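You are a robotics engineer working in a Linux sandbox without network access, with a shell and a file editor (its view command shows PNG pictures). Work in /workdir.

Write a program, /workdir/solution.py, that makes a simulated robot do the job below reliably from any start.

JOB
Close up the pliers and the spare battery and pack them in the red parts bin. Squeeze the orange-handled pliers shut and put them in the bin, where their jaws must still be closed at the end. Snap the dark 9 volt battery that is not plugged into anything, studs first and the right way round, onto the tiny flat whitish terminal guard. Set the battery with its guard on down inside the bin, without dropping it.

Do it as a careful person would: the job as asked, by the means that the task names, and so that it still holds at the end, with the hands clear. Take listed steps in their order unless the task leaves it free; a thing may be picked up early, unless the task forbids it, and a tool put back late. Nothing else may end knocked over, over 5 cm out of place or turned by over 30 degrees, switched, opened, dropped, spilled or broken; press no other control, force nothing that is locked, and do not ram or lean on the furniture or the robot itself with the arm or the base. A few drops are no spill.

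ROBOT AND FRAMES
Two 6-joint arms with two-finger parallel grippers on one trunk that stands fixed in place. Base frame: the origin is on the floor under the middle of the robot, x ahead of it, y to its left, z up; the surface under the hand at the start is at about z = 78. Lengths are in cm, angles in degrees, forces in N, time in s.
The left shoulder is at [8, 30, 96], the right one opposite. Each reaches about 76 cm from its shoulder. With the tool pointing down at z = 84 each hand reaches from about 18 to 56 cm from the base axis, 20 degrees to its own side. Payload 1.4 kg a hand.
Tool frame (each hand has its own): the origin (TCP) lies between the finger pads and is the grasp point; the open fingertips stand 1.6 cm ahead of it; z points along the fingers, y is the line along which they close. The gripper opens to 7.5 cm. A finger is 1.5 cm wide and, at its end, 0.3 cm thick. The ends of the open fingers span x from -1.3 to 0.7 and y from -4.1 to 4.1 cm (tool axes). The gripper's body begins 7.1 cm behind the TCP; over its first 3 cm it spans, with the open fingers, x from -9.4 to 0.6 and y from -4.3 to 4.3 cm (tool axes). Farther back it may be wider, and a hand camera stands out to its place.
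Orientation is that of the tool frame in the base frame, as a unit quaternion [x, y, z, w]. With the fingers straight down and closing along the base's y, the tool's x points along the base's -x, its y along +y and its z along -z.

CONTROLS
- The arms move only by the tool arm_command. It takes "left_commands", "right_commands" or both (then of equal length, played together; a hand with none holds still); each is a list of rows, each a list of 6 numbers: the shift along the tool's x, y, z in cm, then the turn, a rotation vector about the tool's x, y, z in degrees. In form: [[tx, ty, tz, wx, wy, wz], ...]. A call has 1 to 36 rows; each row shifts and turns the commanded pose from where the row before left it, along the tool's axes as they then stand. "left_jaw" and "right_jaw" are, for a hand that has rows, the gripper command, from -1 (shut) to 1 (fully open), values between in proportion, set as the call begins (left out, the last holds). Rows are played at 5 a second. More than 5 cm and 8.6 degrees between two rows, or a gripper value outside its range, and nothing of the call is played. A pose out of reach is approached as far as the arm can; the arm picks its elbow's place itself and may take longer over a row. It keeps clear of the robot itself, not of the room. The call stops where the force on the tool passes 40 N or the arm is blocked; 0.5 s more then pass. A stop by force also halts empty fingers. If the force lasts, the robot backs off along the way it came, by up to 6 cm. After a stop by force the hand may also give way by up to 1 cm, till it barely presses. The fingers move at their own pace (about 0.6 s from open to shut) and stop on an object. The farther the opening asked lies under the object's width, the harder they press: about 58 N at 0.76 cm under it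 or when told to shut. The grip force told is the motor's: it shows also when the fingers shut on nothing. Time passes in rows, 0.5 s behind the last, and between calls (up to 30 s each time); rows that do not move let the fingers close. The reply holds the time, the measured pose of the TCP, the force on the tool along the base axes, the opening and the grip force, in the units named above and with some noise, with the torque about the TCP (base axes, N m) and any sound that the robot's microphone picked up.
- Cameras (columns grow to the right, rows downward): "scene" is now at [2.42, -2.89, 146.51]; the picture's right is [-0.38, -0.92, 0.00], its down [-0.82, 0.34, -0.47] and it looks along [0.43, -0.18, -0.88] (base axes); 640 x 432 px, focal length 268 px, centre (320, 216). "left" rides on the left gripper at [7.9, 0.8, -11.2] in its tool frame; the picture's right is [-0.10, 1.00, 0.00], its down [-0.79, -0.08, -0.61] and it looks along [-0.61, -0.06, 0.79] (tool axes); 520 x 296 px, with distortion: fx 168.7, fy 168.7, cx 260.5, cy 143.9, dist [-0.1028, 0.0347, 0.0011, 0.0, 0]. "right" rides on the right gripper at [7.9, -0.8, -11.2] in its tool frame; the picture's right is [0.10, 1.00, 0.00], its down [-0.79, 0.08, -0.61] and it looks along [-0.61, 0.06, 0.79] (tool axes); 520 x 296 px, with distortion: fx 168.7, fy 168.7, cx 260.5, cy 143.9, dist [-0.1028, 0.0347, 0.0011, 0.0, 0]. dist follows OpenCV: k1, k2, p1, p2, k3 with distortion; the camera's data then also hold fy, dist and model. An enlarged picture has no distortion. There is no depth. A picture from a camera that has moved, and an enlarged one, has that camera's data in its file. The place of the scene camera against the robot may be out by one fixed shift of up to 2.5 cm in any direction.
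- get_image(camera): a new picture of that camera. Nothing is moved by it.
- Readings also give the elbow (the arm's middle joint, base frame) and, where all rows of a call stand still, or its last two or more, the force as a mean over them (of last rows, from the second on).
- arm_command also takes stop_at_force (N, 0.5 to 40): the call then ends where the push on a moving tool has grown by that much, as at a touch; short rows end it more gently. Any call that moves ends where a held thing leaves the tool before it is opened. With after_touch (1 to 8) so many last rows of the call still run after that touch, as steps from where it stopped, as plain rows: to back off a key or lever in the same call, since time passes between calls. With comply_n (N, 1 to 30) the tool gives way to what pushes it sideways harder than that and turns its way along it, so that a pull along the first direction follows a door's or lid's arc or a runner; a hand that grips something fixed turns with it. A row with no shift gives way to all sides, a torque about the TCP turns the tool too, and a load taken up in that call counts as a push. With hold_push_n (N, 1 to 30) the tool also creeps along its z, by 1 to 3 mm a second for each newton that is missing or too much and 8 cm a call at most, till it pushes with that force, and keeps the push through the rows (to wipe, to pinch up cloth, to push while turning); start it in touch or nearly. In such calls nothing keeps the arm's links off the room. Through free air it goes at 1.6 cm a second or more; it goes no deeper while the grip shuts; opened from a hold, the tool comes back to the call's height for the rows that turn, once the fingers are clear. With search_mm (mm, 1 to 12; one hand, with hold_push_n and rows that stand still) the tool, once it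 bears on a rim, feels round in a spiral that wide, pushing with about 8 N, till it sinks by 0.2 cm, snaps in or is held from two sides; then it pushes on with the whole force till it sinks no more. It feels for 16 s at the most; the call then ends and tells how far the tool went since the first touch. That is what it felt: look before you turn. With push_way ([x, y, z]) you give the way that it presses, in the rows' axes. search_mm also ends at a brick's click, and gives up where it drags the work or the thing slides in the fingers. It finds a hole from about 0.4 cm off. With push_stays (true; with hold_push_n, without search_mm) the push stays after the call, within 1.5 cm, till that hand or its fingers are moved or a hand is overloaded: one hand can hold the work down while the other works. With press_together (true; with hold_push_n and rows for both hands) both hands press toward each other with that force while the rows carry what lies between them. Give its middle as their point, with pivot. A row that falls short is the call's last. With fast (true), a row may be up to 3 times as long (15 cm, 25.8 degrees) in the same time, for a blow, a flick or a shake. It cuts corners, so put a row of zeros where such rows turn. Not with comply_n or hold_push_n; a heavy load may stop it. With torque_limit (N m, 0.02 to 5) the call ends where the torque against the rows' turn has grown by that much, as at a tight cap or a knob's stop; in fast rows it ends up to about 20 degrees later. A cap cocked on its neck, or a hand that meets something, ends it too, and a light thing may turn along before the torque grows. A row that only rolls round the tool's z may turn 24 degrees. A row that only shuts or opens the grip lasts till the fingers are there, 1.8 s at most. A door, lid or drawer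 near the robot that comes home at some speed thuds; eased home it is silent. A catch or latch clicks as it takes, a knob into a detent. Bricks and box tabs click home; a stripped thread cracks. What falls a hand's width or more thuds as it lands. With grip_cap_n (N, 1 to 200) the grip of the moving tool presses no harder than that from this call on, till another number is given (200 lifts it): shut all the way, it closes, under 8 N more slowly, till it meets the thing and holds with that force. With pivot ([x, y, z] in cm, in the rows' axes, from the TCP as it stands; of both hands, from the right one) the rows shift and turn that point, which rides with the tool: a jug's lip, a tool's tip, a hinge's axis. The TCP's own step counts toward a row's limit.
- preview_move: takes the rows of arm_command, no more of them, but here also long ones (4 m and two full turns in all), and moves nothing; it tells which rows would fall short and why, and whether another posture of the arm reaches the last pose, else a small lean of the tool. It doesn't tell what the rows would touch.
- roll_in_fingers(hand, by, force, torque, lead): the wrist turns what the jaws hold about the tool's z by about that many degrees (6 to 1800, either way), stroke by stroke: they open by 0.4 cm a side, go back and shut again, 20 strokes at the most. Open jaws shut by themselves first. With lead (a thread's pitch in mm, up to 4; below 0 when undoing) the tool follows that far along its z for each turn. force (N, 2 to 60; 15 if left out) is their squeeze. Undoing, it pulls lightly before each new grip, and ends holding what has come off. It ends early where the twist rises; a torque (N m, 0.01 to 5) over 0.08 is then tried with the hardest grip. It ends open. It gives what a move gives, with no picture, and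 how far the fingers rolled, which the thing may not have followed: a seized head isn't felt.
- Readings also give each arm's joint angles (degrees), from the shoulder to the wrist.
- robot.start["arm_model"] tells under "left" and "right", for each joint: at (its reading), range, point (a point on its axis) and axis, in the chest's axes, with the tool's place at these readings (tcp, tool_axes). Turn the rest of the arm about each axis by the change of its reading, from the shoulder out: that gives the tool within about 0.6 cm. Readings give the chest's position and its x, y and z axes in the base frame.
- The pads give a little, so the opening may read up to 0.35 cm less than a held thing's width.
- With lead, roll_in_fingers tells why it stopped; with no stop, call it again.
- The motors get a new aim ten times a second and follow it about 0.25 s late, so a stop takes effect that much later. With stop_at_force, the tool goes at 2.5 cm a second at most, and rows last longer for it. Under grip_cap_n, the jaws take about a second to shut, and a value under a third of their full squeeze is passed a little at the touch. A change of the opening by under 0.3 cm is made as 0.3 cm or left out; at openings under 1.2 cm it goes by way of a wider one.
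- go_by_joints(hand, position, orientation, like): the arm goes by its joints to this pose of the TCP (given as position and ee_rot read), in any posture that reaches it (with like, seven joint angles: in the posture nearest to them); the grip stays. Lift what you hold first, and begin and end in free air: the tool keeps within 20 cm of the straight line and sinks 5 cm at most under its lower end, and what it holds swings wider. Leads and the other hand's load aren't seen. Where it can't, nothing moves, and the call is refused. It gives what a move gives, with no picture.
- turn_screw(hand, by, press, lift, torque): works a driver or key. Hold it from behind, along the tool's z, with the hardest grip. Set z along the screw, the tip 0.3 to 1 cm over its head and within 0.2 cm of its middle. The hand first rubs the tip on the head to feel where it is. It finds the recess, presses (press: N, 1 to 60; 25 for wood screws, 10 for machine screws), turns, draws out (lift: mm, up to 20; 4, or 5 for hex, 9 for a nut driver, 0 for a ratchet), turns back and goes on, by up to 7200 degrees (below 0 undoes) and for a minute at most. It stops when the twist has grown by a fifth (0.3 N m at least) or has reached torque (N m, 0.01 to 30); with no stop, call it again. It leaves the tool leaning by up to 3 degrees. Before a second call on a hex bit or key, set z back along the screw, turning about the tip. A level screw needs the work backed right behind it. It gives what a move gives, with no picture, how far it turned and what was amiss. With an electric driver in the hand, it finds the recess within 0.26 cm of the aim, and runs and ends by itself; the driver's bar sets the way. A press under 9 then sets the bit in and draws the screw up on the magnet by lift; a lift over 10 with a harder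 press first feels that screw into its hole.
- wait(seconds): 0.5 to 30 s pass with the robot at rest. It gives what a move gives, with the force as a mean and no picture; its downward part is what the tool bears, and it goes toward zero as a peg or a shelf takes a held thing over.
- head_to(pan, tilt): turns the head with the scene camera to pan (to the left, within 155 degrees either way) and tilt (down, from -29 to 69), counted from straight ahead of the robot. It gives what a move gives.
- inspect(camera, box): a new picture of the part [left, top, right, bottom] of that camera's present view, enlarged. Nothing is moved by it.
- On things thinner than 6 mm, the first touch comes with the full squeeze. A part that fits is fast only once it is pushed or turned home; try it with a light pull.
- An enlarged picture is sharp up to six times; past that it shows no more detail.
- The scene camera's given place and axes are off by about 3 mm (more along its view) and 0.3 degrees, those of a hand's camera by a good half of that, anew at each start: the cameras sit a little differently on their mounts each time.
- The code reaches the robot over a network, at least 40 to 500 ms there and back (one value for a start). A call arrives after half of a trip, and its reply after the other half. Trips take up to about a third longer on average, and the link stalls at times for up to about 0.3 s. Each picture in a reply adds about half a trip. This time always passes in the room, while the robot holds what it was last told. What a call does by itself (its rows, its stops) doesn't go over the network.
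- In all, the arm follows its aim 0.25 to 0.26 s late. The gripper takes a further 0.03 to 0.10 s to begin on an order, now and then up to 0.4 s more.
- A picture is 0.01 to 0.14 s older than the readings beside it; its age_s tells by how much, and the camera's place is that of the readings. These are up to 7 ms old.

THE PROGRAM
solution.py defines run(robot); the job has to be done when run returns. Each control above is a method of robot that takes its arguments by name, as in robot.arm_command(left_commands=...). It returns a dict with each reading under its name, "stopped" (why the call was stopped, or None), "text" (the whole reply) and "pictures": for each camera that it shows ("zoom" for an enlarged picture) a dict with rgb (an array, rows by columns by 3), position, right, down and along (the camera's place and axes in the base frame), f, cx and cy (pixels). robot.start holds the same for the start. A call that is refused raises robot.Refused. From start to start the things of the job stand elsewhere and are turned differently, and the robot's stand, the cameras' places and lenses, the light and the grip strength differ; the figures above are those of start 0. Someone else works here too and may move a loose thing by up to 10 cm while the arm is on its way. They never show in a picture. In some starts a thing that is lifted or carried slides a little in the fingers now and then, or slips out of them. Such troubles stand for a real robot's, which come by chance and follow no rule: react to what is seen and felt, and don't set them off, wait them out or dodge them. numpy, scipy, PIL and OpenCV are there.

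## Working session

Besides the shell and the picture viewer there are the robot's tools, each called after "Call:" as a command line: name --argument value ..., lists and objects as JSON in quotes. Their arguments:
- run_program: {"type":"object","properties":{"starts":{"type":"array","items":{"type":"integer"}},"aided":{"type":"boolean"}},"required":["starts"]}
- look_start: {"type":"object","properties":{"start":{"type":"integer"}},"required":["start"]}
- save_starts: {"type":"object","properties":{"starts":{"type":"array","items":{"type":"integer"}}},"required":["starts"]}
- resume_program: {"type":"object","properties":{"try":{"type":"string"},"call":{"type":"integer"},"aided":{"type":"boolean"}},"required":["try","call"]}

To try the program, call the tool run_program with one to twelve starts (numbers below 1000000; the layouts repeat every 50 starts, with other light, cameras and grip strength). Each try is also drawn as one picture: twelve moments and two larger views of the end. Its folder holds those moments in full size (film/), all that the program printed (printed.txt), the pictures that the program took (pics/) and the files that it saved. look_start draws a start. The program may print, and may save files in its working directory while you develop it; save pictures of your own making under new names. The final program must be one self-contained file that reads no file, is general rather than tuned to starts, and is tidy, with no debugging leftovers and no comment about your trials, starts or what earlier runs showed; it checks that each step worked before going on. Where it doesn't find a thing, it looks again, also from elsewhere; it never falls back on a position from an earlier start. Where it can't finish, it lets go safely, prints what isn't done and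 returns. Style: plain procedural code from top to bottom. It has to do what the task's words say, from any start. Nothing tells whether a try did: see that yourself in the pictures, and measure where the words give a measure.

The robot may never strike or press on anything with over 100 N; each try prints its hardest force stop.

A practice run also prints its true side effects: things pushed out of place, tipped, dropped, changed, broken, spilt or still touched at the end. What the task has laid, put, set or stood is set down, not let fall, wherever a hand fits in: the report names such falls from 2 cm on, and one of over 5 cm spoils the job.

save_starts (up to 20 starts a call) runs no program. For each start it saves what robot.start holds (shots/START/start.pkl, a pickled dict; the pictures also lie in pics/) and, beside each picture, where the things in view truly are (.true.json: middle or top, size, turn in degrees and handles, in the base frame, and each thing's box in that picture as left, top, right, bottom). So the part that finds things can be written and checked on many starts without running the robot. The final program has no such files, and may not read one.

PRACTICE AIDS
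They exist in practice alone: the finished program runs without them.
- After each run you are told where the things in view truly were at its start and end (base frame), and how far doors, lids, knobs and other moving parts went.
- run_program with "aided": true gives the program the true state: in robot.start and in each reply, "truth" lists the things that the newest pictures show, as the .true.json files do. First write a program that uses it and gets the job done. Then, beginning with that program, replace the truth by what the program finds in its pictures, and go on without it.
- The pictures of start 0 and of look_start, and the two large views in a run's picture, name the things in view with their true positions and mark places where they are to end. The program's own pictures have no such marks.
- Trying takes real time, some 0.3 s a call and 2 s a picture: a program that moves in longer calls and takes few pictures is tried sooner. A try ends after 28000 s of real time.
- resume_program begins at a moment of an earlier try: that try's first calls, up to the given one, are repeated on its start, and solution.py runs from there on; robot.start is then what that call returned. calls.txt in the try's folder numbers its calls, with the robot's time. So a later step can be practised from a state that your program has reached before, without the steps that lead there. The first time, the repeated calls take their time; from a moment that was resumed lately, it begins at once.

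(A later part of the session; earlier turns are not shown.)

View /workdir/v/a.png

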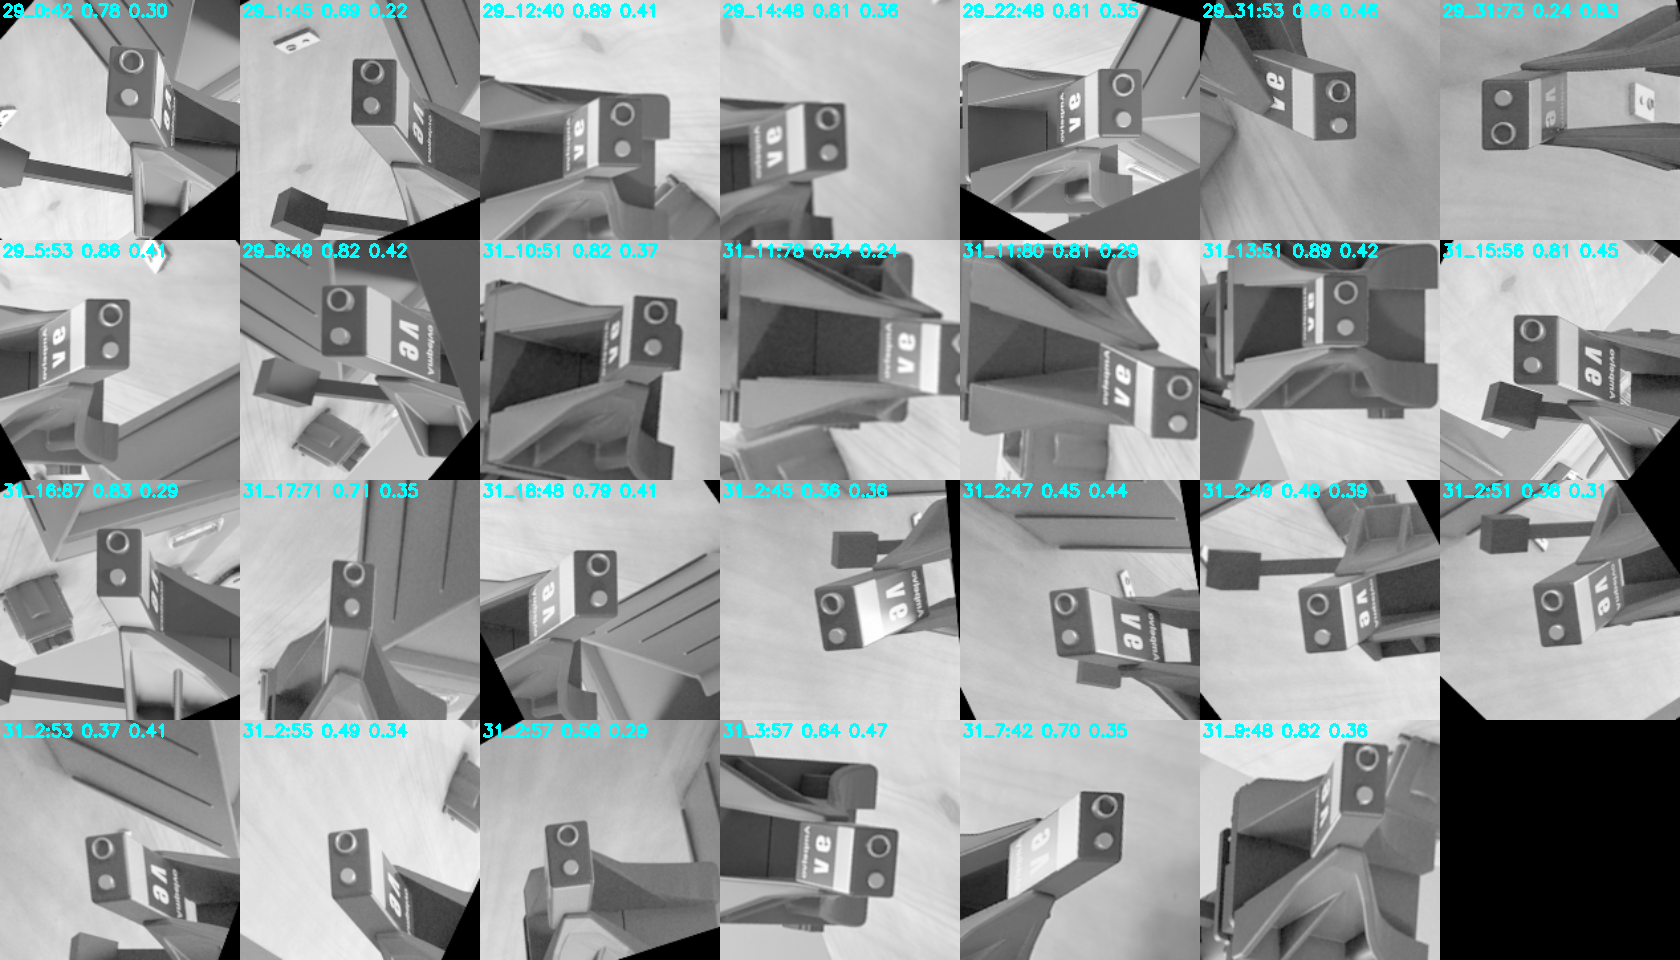

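```bash
cd /workdir && wc -l src/*.py && cat src/a_shapes.py src/b_plan.py
```

```text
  248 src/a_shapes.py
  318 src/b_plan.py
  293 src/c_sight.py
  181 src/d_motion.py
  156 src/e_look.py
  255 src/f_job.py
 1451 total
"""Squeezes the pliers shut and packs them in the red bin, then snaps the spare battery onto its guard and packs it too.

Poses are 4 x 4 matrices in cm. The things are found by fitting their outlines to the pictures. The hands do not lie
quite where their readings say, so before each close move a hand's own camera is used to set its readings right.
"""
import functools
import itertools

import cv2
import numpy as np
from numpy.linalg import inv, norm
from scipy.spatial import ConvexHull
from scipy.spatial.transform import Rotation

TABLE = 78.0
FULL_GAP = 7.5
SIDE = {"left": 1, "right": -1}

link = {}       # the robot and its newest readings
cameras = {}    # for each camera: its whole view; for a hand's camera, as seen from the tool
error = {}      # for each hand: the shift and turn from its reading to where it is seen to be
wanted = {}     # for each hand: the reading that it was last sent to
aim = {}        # for each hand: the pose that its motors are told, which its soft joints stay short of
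things = {}     # for each thing: its pose
state = {}      # what else is known of the things
held = {}       # the thing that is carried: its name, the hand, its pose in the tool frame and the fingers' gap
dice = np.random.default_rng(0)


class Trouble(Exception):
    """A step did not work."""


# ---------------------------------------------------------------- poses

def turn(axes, degrees):
    return Rotation.from_euler(axes, degrees, degrees=True).as_matrix()


def rotation(vector):
    return Rotation.from_rotvec(vector, degrees=True).as_matrix()


def rotation_vector(axes):
    return Rotation.from_matrix(axes).as_rotvec(degrees=True)


def frame(place=(0, 0, 0), axes=np.eye(3)):
    place, axes = np.asarray(place, float), np.asarray(axes)
    pose = np.zeros(np.broadcast_shapes(place.shape[:-1], axes.shape[:-2]) + (4, 4))
    pose[..., :3, :3], pose[..., :3, 3], pose[..., 3, 3] = axes, place, 1
    return pose


def apply(pose, points):
    points = np.asarray(points, float)
    if points.ndim == 1:
        return pose[..., :3, :3] @ points + pose[..., :3, 3]
    return points @ np.swapaxes(pose[..., :3, :3], -1, -2) + pose[..., None, :3, 3]


def moved(pose, shift):
    return frame(pose[..., :3, 3] + shift, pose[..., :3, :3])


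def raised(pose, height):
    return moved(pose, np.multiply.outer(height, (0, 0, 1)))


def turned(pose, axes, about):
    return frame(about - axes @ about, axes) @ pose


def squared(pose, way, about):
    """The pose, turned till the nearest of its axes lies along the way."""
    shares = way @ pose[:3, :3]
    nearest = abs(shares).argmax()
    return turned(pose, Rotation.align_vectors(way, pose[:3, nearest] * np.sign(shares[nearest]))[0].as_matrix(), about)


def difference(pose, other):
    """The shift and the rotation vector that lead from one pose to the other."""
    return other[..., :3, 3] - pose[..., :3, 3], rotation_vector(other[..., :3, :3] @ inv(pose[..., :3, :3]))


def between(pose, other, share):
    shift, angle = difference(pose, other)
    return frame(pose[:3, 3] + np.multiply.outer(share, shift), rotation(np.multiply.outer(share, angle)) @ pose[:3, :3])


def pointing(yaw, pitch=0.0):
    """Tool axes with the fingers down, the hand's camera looking toward yaw, the fingers swung that way by pitch."""
    return turn("z", yaw) @ np.diag([-1.0, 1, -1]) @ turn("y", -pitch)


# ---------------------------------------------------------------- shapes

GREYER, DARKER, BRIGHTER = (-0.5, -0.5, 1), (-0.33, -0.33, -0.33), (0.33, 0.33, 0.33)
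GREY, RED, CASE, GRIP, GRIP_ON_RED, LABEL, CREASE = range(7)    # kinds of edge; the last two lie inside a thing's outline
CUES = {GREY: [GREYER], RED: [(1, -1.6, 0.3)], CASE: [GREYER, DARKER], GRIP: [(0.26, -1.3, 1.04), (0.09, 0, -0.09)],
        GRIP_ON_RED: [GREYER, (-0.4, 2, -1.6)], LABEL: [DARKER], CREASE: [GREYER, BRIGHTER]}    # mixes of colour that show them
CIRCLE = [(np.cos(a), np.sin(a)) for a in np.arange(16) * np.pi / 8]
BIN_FLOOR = 0.4
GUARD_TOP = 0.4
STUDS_MEET = 0.6        # the battery's height over the table when its studs bear on the guard's
PLIERS_OPEN = 30
FLANKS = 4              # degrees by which the outer flanks of the shut handles run askew to the jaws


def block(xs, ys, zs):
    return np.array(list(itertools.product(xs, ys, zs)), float)


def rounded_block(xs, ys, zs, radius):
    corners = block(xs, ys, zs)
    signs = np.sign(corners - corners.mean(0))
    ways = block((0, 1), (0, 1), (0, 1))[1:]
    ways /= norm(ways, axis=1)[:, None]
    return (corners[:, None] + signs[:, None] * (ways - 1) * radius).reshape(-1, 3)


def disc(x, y, radius, zs):
    return np.array([(x + radius * c, y + radius * s, z) for c, s in CIRCLE for z in zs])


def piece(corners, cue=None, spacing=0.5):
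    """A convex piece. Each point along its edges comes with the edge's way and the normals of the two faces there."""
    hull = ConvexHull(corners)
    normals, edges = hull.equations[:, :3], []
    for k, face in enumerate(hull.simplices):
        for i, other in enumerate(hull.neighbors[k]):
            if k < other and normals[k] @ normals[other] < 0.9999:
                a, b = corners[np.delete(face, i)]
                count = round(norm(b - a) / spacing)
                edges += [(a + (b - a) * (j + 0.5) / count, (b - a) / norm(b - a), normals[k], normals[other]) for j in range(count)]
    return {"corners": corners[hull.vertices], "planes": np.unique(hull.equations.round(5), axis=0),
            "edges": np.reshape(edges, (-1, 4, 3)), "cue": cue}


def shape(pieces, spacing=1.0):
    """A body made of convex pieces, with points spread over it about that far apart."""
    points = np.vstack([part["corners"] for part in pieces] + [part["edges"][:, 0] for part in pieces])
    outermost = (points @ block(*[(-1, 0, 1)] * 3).T).argmax(0)
    points = points[np.union1d(outermost, np.unique(np.round(points / spacing * 2), axis=0, return_index=True)[1])]
    drawn = [part for part in pieces if part["cue"] is not None] or pieces
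    return {"pieces": pieces, "points": points, "middle": (points.min(0) + points.max(0)) / 2, "size": norm(np.ptp(points, axis=0)),
            "edges": np.vstack([part["edges"] for part in drawn]),
            "cues": np.concatenate([[part["cue"]] * len(part["edges"]) for part in drawn])}


@functools.cache
def pliers_shape(opening, face):
    """Origin under the pivot, x toward the jaws. The curved handle lies toward +y, or with face -1 toward -y."""
    curved = [(-0.6, 1.3, 2.5), (-1.7, 0.35, 3.35), (-2.8, 0.35, 3.42), (-4.6, 1.2, 3.48), (-7, 1.52, 3.92), (-10, 1.72, 4.18),
              (-12, 1.75, 3.92), (-13.3, 1.65, 3.5), (-14.05, 1.9, 3.0), (-14.35, 2.3, 2.55)]
    straight = [(-1.6, 1.1, 2.3), (-2, 0.65, 2.9), (-3.2, 0.27, 3.24), (-5.3, 0.58, 2.67), (-11.5, 0.27, 2.6), (-13.5, 0.42, 2.44),
                (-14.7, 0.65, 2.2), (-15.2, 1.0, 1.85), (-15.4, 1.3, 1.55)]
    jaw = np.array([(x, y, z) for x, y in [(0.5, -1.55), (2, -1.5), (4, -1.15), (5.95, -0.5), (5.95, 0), (0.5, 0)] for z in (0.45, 1.35)])
    pieces = [piece(disc(0, 0, 1.25, (0.3, 1.5)))]
    for sections, side in ((curved, face), (straight, -face)):
        rings = [[(x, (inner + outer + (outer - inner) * c) / 2, 0.9 + min(0.4 * (outer - inner), 0.9) * s) for c, s in CIRCLE]
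                 for x, inner, outer in sections]
        half = [(np.array(a + b), GRIP) for a, b in zip(rings, rings[1:])] + [(jaw, GREY), (block((-1.7, 0.2), (0, 1.6), (0.6, 1.2)), None)]
        pieces += [piece(corners * [1, side, 1] @ turn("z", side * opening / 2), cue, 0.4) for corners, cue in half]
    return shape(pieces, 2.0)


@functools.cache
def bin_shape():
    """Origin under the middle, the low front wall toward -y."""
    pieces = []
    for xs, ys, height in (((-1, -0.96), (-1, 1), 12.5), ((0.96, 1), (-1, 1), 12.5), ((-1, 1), (0.96, 1), 12.5),
                           ((-1, 1), (-1, -0.97), 6.15), ((-1, 1), (-1, 1), BIN_FLOOR)):
        corners = block(xs, ys, (0, height))
        corners[:, :2] *= [7.0, 11.3] + corners[:, 2:] * 0.036
        pieces.append(piece(corners, RED, 0.4))
    return shape(pieces)


def guard_plate(top):
    return piece(rounded_block((-1.51, 1.51), (-1.01, 1.01), (top - GUARD_TOP, top), 0.04), GREY, 0.08)


@functools.cache
def guard_shape():
    """Origin under the middle, the ring toward +x and the small stud toward -x."""
    top = piece(block((-1.49, 1.49), (-0.99, 0.99), (GUARD_TOP - 0.02, GUARD_TOP - 0.01)), CREASE, 0.11)
    return shape([guard_plate(GUARD_TOP), top, piece(block((-1, 1), (-0.35, 0.35), (0.3, 0.6)))])


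@functools.cache
def battery_shape(guarded):
    """Origin between the ends of the studs, the small one toward +x; the labels' dark parts end short of that end."""
    case = piece(rounded_block((-1.3, 1.3), (-0.85, 0.85), (0.25, 4.65), 0.1), CASE, 0.1)
    labels = piece(block((-1.1, 1.1), (-0.85, 0.85), (1.44, 4.5)), LABEL, 0.1)
    labels["edges"] = labels["edges"][(labels["edges"][:, 0, 2] < 1.45) & (abs(labels["edges"][:, 1, 0]) > 0.9)]
    return shape([case, labels, piece(block((-1, 0.9), (-0.35, 0.35), (0, 0.3)))] + [guard_plate(0)] * guarded)


def shape_of(name):
    if name == "pliers":
        return pliers_shape(state["opening"], state["face"])
    if name == "battery":
        return battery_shape(state["guarded"])
    return bin_shape() if name == "bin" else guard_shape()


def hand_shape(hand, gap):
    return gripper_shape(SIDE[hand], round(gap * 5) / 5)


@functools.cache
def gripper_shape(side, gap):
    """In the tool frame: the fingers, the gripper's body, the wrist, the camera and its stalk."""
    tip = block((-0.8, 0.6), (0, 0.3), (1.6,))
    middle = np.array([(0.7, 0, -1.5), (-3.4, 0, -1.5), (-3.4, 0.6, -1.5), (0.7, 0.9, -1.5)])
    root = block((-9.5, 0.8), (0, 2.3), (-5.3, -7.1))
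    parts = [(np.vstack(pair) + [0, gap / 2, 0]) * [1, way, 1] for pair in ((tip, middle), (middle, root)) for way in (1, -1)]
    parts += [block((-9.6, 0.8), (-4.3, 4.3), (-8.5, -5.8)), block((-9.4, -7), (-1.5, 1.5), (-11.3, -8.5)),
              disc(-4.4, 0, 3, (-8.5, -21))[np.arange(32) % 4 < 2],
              block((-1.1, 1.1), (-1.1, 1.1), (-1.1, 1.1)) @ turn("y", 38) + [8.7, 0.85 * side, -12.0],
              np.vstack([block((x,), (y - 0.4, y + 0.4), (-12.3, -11.4)) for x, y in ((-1.5, 0), (7.5, 0.8 * side))])]
    return shape([piece(corners, spacing=1.0) for corners in parts])


def middle_of(name, pose):
    return apply(pose, shape_of(name)["middle"])


def lowest(poses, points):
    return (poses[..., 2, :3] @ points.T).min(-1) + poses[..., 2, 3]


def resting(name, poses, floor=TABLE):
    return raised(poses, floor - lowest(poses, shape_of(name)["points"]))


def in_bin(name, pose):
    return name != "bin" and "bin" in things and (abs(apply(inv(things["bin"]), middle_of(name, pose))[:2]) < (7, 11.3)).all()


def is_packed(name):
    return name in things and name != held.get("name") and in_bin(name, things[name])


def levelled(name, pose):
    """The nearest pose in which the thing rests on one of its sides."""
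    return resting(name, squared(pose, (0, 0, 1), middle_of(name, pose)), TABLE + BIN_FLOOR * in_bin(name, pose))


# ---------------------------------------------------------------- the arms

UPPER_ARM, FOREARM, ELBOW_STRAIGHT, WRIST, HAND, OFFSET = 26.4, 25.23, 13.76, 7.4, 16.63, 4.4
LEAST_BEND = 14     # degrees; a straighter arm cannot be steered finely
TRUNK = 12          # cm ahead of the shoulders that the wrist has to stay
LEVEL_TOOL = np.array([[0, 0, 1.0], [0, 1, 0], [-1, 0, 0]])


def shoulder(hand):
    return np.array([6.0, 30 * SIDE[hand], 96])


def as_seen(hand, pose):
    shift, axes = error[hand]
    return frame(pose[..., :3, 3] + shift, axes @ pose[..., :3, :3])


def as_read(hand, pose):
    shift, axes = error[hand]
    return frame(pose[..., :3, 3] - shift, axes.T @ pose[..., :3, :3])


def reading(hand):
    return frame(link[hand + "_position"], Rotation.from_quat(link[hand + "_ee_rot"]).as_matrix())


def tool(hand):
    return as_seen(hand, reading(hand))


def gap_of(hand):
    return link[hand + "_finger_gap"]


def joints(hand, poses):
    """The six joint angles that come nearest to tool poses, and how many degrees they keep from the arm's limits."""
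    poses = as_read(hand, poses.reshape(-1, 4, 4))
    wrist = apply(poses, (-OFFSET, 0, -HAND)) - shoulder(hand)
    swing = np.degrees(np.arctan2(wrist[:, 1], wrist[:, 0]))
    axes = turn("z", -swing[:, None]) @ poses[:, :3, :3]
    dip, slant = np.arctan2(-axes[:, 2, 2], axes[:, 0, 2]), np.arcsin(np.clip(axes[:, 1, 2], -1, 1))
    out = np.hypot(wrist[:, 0], wrist[:, 1]) - 2 - WRIST * np.cos(dip)
    up = wrist[:, 2] + WRIST * np.sin(dip)
    span = np.hypot(out, up)
    bend = np.arccos(np.clip((span ** 2 - UPPER_ARM ** 2 - FOREARM ** 2) / (2 * UPPER_ARM * FOREARM), -1, np.cos(np.radians(LEAST_BEND))))
    lean = 90 - np.degrees(np.arctan2(up, out) + np.arctan2(FOREARM * np.sin(bend), UPPER_ARM + FOREARM * np.cos(bend)))
    elbow = np.degrees(bend) + ELBOW_STRAIGHT
    dip, slant = np.degrees(dip), np.degrees(slant)
    rest = np.swapaxes(turn("YZ", np.c_[dip, slant]) @ LEVEL_TOOL, 1, 2) @ axes
    q = np.c_[swing, lean, elbow, dip - lean - elbow + 90, slant, np.degrees(np.arctan2(rest[:, 1, 0], rest[:, 0, 0]))]
    slack = [(UPPER_ARM + FOREARM - span - 0.2) * 5, (wrist[:, 0] - TRUNK) * 4, lean + 40, 165 - elbow,
             88 - abs(q[:, 3]), 80 - abs(slant), 118 - abs(q[:, 5])]
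    return q, np.min(slack, axis=0)


def tool_poses(hand, q):
    """The tool poses for rows of joint angles."""
    swing, lean, elbow, flex, slant, roll = q.reshape(-1, 6).T
    dip = lean + elbow - 90 + flex
    falls = np.radians([lean - 90, lean + elbow - 90 - ELBOW_STRAIGHT, dip])
    lengths = np.array([UPPER_ARM, FOREARM, WRIST])
    out, up = 2 + lengths @ np.cos(falls), -lengths @ np.sin(falls)
    wrist = shoulder(hand) + np.c_[out * np.cos(np.radians(swing)), out * np.sin(np.radians(swing)), up]
    axes = turn("ZYZ", np.c_[swing, dip, slant]) @ LEVEL_TOOL @ turn("z", roll[:, None])
    return as_seen(hand, frame(wrist + axes @ [OFFSET, 0, HAND], axes))


def parked(hand):
    """Out of the head's view and the other arm's way, with the hand's camera toward the middle of the table."""
    return as_seen(hand, frame((36, 38 * SIDE[hand], 99), pointing(-45 * SIDE[hand], 35)))


def other_hand(hand):
    return "left" if hand == "right" else "right"


# ---------------------------------------------------------------- room to move

AMPLE = 3.0         # cm of room that are as good as any more
HOVER = 4.0         # cm above its goal from which a hand goes straight down
PLAY_TO_GRIP, PLAY_TO_LEAVE = 1.6, 0.7      # cm by which the fingers stand wider than the thing
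BIN_WALLS = [((-7.5, -11.75, 0), (-6.9, 11.75, 12.5)), ((6.9, -11.75, 0), (7.5, 11.75, 12.5)),
             ((-7.5, 11.3, 0), (7.5, 11.75, 12.5)), ((-7.5, 10.4, 10.5), (7.5, 11.75, 12.5)),
             ((-7.5, -11.75, 0), (7.5, -10.75, 6.2))]


def boxes_of(name, pose):
    """Boxes (pose, low corner, high corner) that enclose a thing."""
    if name == "bin":
        return [(pose, low, high) for low, high in BIN_WALLS]
    if name == "pliers":
        boxes = []
        for side, length, width in ((state["face"], 14.4, 4.2), (-state["face"], 15.4, 3.0)):
            half = pose @ frame(axes=turn("z", -side * state["opening"] / 2))
            for corners in (block((-length, -0.5), (0, side * width), (0, 1.8)), block((-0.5, 6), (0, -side * 1.6), (0, 1.4))):
                boxes.append((half, corners.min(0), corners.max(0)))
        return boxes
    return [(pose, shape_of(name)["points"].min(0), shape_of(name)["points"].max(0))]


def obstacles(hand, *left_out):
    boxes = [box for name, pose in things.items() if name not in left_out for box in boxes_of(name, pose)]
    return boxes + [(parked(other_hand(hand)), (-13, -8, -35), (12, 8, 3))]


def distance(poses, points, boxes):
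    """For each pose, how near the points that ride with it come to the boxes."""
    poses = poses.reshape(-1, 4, 4)
    near = np.full(len(poses), 2 * AMPLE)
    points = np.vstack([points.T, np.ones(len(points))]).astype("f4")
    bounds = block(*zip(points[:3].min(1), points[:3].max(1)))
    for pose, low, high in boxes:
        local = inv(moved(pose, pose[:3, :3] @ np.add(low, high) / 2)) @ poses
        half = (np.subtract(high, low) / 2).astype("f4")
        around = apply(local, bounds)
        close = np.flatnonzero((np.maximum(around.min(1), -around.max(1)) - half).max(1) < near)
        for some in np.array_split(close, len(close) // 100 + 1):
            out = abs(local[some, :3].astype("f4") @ points) - half[:, None]
            gaps = np.sqrt((np.maximum(out, 0) ** 2).sum(1)) + np.minimum(out.max(1), 0)
            near[some] = np.minimum(near[some], gaps.min(1))
    return near


def slack_as_room(slack):
    return (slack - 1) / 4


def room_to_work(hand, poses, gap, boxes, seeing):
    """The room that the hand has at these poses and above them; only its fingertips may come near the table.

    Where it has to see what it does, the line from its camera to its fingertips needs room too.
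    """
    points = hand_shape(hand, gap)["points"]
    poses = np.concatenate([poses, raised(poses, HOVER / 2)])
    room = np.minimum(lowest(poses, points[points[:, 2] < -3]) - TABLE, slack_as_room(joints(hand, poses)[1]))
    room[room > -2] = np.minimum(room[room > -2], distance(poses[room > -2], points, boxes))
    if seeing:
        room[room > -2] = np.minimum(room[room > -2], 2 * distance(poses[room > -2], np.linspace((8, 0, -11), (0, 0, 1), 25), boxes))
    return np.minimum(room.reshape(2, -1).min(0), AMPLE)


def room_to_pass(hand, poses):
    """The room that the hand and its load have at these poses."""
    points = hand_shape(hand, gap_of(hand))["points"]
    if held.get("hand") == hand:
        points = np.vstack([points, apply(held["pose"], shape_of(held["name"])["points"])])
    return np.minimum(distance(poses, points, obstacles(hand, held.get("name"))), lowest(poses, points) - TABLE + 0.5)


def route(hand, goal):
    """A way for the hand: even moves of the joints through two turning points, which are shifted till there is room."""
    ends = np.array([tool(hand), goal])
    first, last = joints(hand, ends)[0]
    stations = np.r_[np.linspace(0, 1, 8, endpoint=False), np.linspace(1, 2, 14, endpoint=False), np.linspace(2, 3, 9)]
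    tries = np.zeros((32, 2, 6))
    tries[:, :, 2] = list(itertools.product((0, 4, 8, 12), repeat=2)) * 2
    outward = ends[:, :3, 3] - shoulder(hand)
    tries[16:, :, 3:] = np.cross(outward / norm(outward, axis=1)[:, None], (0, 0, 1.5)) * tries[16:, :, 2:3]
    for spread in np.geomspace(3, 0.4, 14):
        offsets = tries.reshape(-1, 6)
        around = np.tile(ends, (len(tries), 1, 1))
        q, slack = joints(hand, frame(around[:, :3, 3] + offsets[:, :3], rotation(offsets[:, 3:]) @ around[:, :3, :3]))
        corners = np.concatenate([np.tile(first, (len(tries), 1, 1)), q.reshape(-1, 2, 6), np.tile(last, (len(tries), 1, 1))], 1)
        poses = tool_poses(hand, blend(stations) @ corners)
        room = np.c_[room_to_pass(hand, poses).reshape(len(tries), -1), slack_as_room(slack).reshape(-1, 2)]
        tight = np.exp(-2 * np.maximum(room, 0)) - 4 * np.minimum(room, 0)
        cost = tight[:, 1:].max(1) + 3 * tight.mean(1) + 0.001 * norm(tries * [1, 1, 1, 0.4, 0.4, 0.4], axis=2).sum(1)
        best = cost.argmin()
        way, least = corners[best], room[best, 2:].min()
        if least > AMPLE - 0.5:
            break
        changes = dice.normal(size=tries.shape) * (dice.random(tries.shape) < 0.3) * [1, 1, 1, 3, 3, 2] * spread
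        tries = tries[best] + changes * (np.arange(len(tries)) > 0)[:, None, None]
    return tool_poses(hand, blend(np.linspace(0, 3, 601)) @ way), least


def blend(stations):
    return np.maximum(1 - abs(stations[:, None] - np.arange(4)), 0)


# ---------------------------------------------------------------- where to grip and where to put

def grips_of(name):
    """Ways to grip a thing: the hand, the tool's pose in the thing's frame, the width between the fingers and a dislike.

    After repeated trouble the dislikes are shuffled somewhat, so that other grips get their turn.
    """
    if name == "jaws":
        holds = [((ahead, 0, 0.9), 0.8, yaw, 4.2, (4.2 - ahead) / 4) for ahead in (4.2, 3.2) for yaw in (0, 180)]
    elif name == "pliers":
        holds = [((-4, 0.1 * state["face"], 0.9), 0.9, yaw - FLANKS * state["face"], 6.5, 0) for yaw in (0, 180)]
    elif name == "guard":
        holds = [((0, 0, 0.2), 1.4, yaw + skew, 2 + yaw % 180 / 90 + abs(skew) / 20, abs(skew) / 60)
                 for yaw in range(0, 360, 90) for skew in (-20, 0, 20)]
    else:
        holds = [((0, 0, 3.85), 0.85, yaw, 2.6 if yaw % 180 else 1.7, 0) for yaw in range(0, 360, 90)]
    pitches = (-40, *range(-20, 61, 10)) if name == "battery" else range(-20, 51, 10)
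    whims, doubt = np.random.default_rng(state["troubles"]), 0.15 * max(state["troubles"] - 1, 0)
    return [(hand, frame(point - pointing(yaw, pitch) @ (-0.1, 0, depth), pointing(yaw, pitch)), width,
             dislike + abs(pitch - 15) / 200 + doubt * whims.random())
            for hand in SIDE for point, depth, yaw, width, dislike in holds for pitch in pitches]


def present_grip():
    return [(held["hand"], inv(held["pose"]), held["gap"], 0)] if held else []


def on_floor(poses, floor=TABLE):
    """The tool poses, raised where the fingertips would lie under the floor."""
    return raised(poses, np.maximum(floor - lowest(poses, block((-0.8, 0.6), (0,), (1.6,))), 0))


def rooms(name, poses, grips, onto=None, play=PLAY_TO_GRIP):
    """The room for each grip (rows) with the thing at each of the poses (columns), and the fingers open by so much more.

    To set it onto another thing, the camera must see past it and the wrist must stand over it, which limits the pitch.
    A narrow grip is a last resort for that, since the camera cannot tell how the row of studs tilts in it.
    """
    boxes = {hand: obstacles(hand, name, onto) for hand in {grip[0] for grip in grips}}
    room = np.array([room_to_work(hand, on_floor(poses @ grip), min(width + play, FULL_GAP), boxes[hand], onto or play == PLAY_TO_GRIP)
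                     for hand, grip, width, _ in grips])
    pitches = np.degrees(np.arcsin([[-grip[1][2, 0]] for grip in grips]))
    most = np.minimum((16 - abs(pitches - 17)) / 3, [[AMPLE if grip[2] > 2 else 0.3] for grip in grips])
    return np.minimum(room, most) if onto else room


def goals_in_bin(name):
    """For each grip the best pose that is found for the thing on the bin's floor, and what the pose itself is worth.

    The pliers point toward the arm that will bring the battery, since there is room for that beside their jaws.
    """
    body, boxes, goals = shape_of(name), obstacles("left", name), []
    draws = np.random.default_rng(state["troubles"])
    spread, steepest = ((2, 0.1, 6, 15, 2), 33) if name == "pliers" else ((3, 5, 60, 6, 6), 13)
    ways = (np.sign(things["bin"][0, 0] * (things["bin"][1, 3] - 6)) * 90,) if name == "pliers" else (-90, 90)
    for grip in grips_of(name) + present_grip():
        tries = draws.normal(size=(120, 5)) * spread + np.outer(draws.choice(ways, 120), (0, 0, 1, 0, 0))
        for shrink in np.geomspace(0.6, 0.1, 9):
            poses = frame(np.clip(tries[:, :3], (-5, -9, 0), (5, 9, 0)), turn("ZXY", tries[:, 2:])) @ frame(-body["middle"])
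            poses = resting(name, things["bin"] @ poses, TABLE + BIN_FLOOR)
            tilt = norm(tries[:, 3:], axis=1)
            own = enough(distance(poses, body["points"], boxes) + 0.3) - 0.3 * (tilt / steepest) ** 2 - np.maximum(tilt - steepest, 0)
            worth = own + enough(rooms(name, poses, [grip], play=PLAY_TO_LEAVE)[0])
            best = np.argsort(-worth)[:4]
            if worth[best[0]] < -60 * shrink:
                break
            tries = np.vstack([tries[best], np.repeat(tries[best], 12, axis=0) + draws.normal(size=(48, 5)) * spread * shrink])
        goals.append((poses[best[0]], own[best[0]]))
    return [np.array(column) for column in zip(*goals)]


def free_around(points):
    """How much free table there is around the places under the points."""
    cells = np.clip(np.round((points[..., :2] - GRID[0, 0, :2]) * 4).astype(int), 0, np.array(GRID.shape[:2]) - 1)
    return state["free"][cells[..., 0], cells[..., 1]]


def goals_on_table(name):
    """Poses for the thing on free table, and what they are worth."""
    places = GRID[::12, ::12][state["free"][::12, ::12] > 3.5]
    places = places[norm(places[:, :2] - (38, 0), axis=1).argsort()[:80]]
    turns = frame(axes=turn("z", np.arange(0, 360, 30.0)[:, None])) @ frame(-shape_of(name)["middle"])
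    poses = resting(name, (frame(places)[:, None] @ turns).reshape(-1, 4, 4))
    poses = poses[free_around(apply(poses, shape_of(name)["points"])).min(1) > 1]
    poses = poses[distance(poses, shape_of(name)["points"], obstacles("left", name)) > 2]
    return poses, -norm(middle_of(name, poses) - middle_of(name, things[name]), axis=1) / 200


def ease_of_snapping(poses):
    """What poses of the guard are worth for the battery to be set onto it, at best with the grip that picks it up."""
    grips = present_grip() if held.get("name") == "battery" else grips_of("battery")
    here = AMPLE if held.get("name") == "battery" else rooms("battery", things["battery"][None], grips)
    there = rooms("battery", raised(poses, STUDS_MEET), grips, "guard", PLAY_TO_LEAVE)
    return (enough(there) + np.maximum(enough(here), -0.6)).max(0)


def goals_for_guard(name):
    poses, nearness = goals_on_table(name)
    return poses, nearness + 2 * ease_of_snapping(poses) - np.maximum(6 - free_around(poses[:, :3, 3]), 0) / 20


def goals_on_guard(_):
    return raised(things["guard"], STUDS_MEET)[None], np.zeros(1)


def choose(name, goals, onto=None):
    """The hand, grip, width and pose for the next move of a thing toward one of the goals, and whether that ends there.

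    Where no grip has room both here and at a goal, the move ends on the table, where the thing can be gripped anew.
    """
    poses, own = goals
    grips = grips_of(name)
    now = present_grip() or grips
    dislikes, dislike_now = (np.array([grip[3:] for grip in some]) for some in (grips, now))
    here = np.full((1, 1), AMPLE) if held else rooms(name, things[name][None], grips)
    there = rooms(name, poses, now, onto, PLAY_TO_LEAVE)
    worth = enough(here) + enough(there) + own - dislike_now
    grip, goal = np.unravel_index(worth.argmax(), worth.shape)
    best, least, move = worth[grip, goal], min(here[grip, 0], there[grip, goal]), (*now[grip][:3], poses[goal], True)
    stops, nearness = goals_on_table(name)
    if least < 1.5 and len(stops):
        at_stop = rooms(name, stops, grips)
        at_goal = rooms(name, poses, grips, onto, PLAY_TO_LEAVE) if held else there
        onward = (enough(at_stop) + (enough(at_goal) + own).max(1)[:, None] - dislikes).max(0)
        worth = enough(here) + enough(rooms(name, stops, now) if held else at_stop) - dislike_now + onward + nearness - (0.6 if held else 0.25)
        grip, stop = np.unravel_index(worth.argmax(), worth.shape)
        if worth[grip, stop] > best:
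            best, move = worth[grip, stop], (*now[grip][:3], stops[stop], False)
    if best < enough(-0.4):
        raise Trouble(f"no hand has room to move the {name}")
    return move


def enough(room):
    """What so much room is worth: the first centimetre counts most."""
    return -1.5 * np.exp(-np.maximum(room, 0)) + 9 * np.minimum(room, 0)
```

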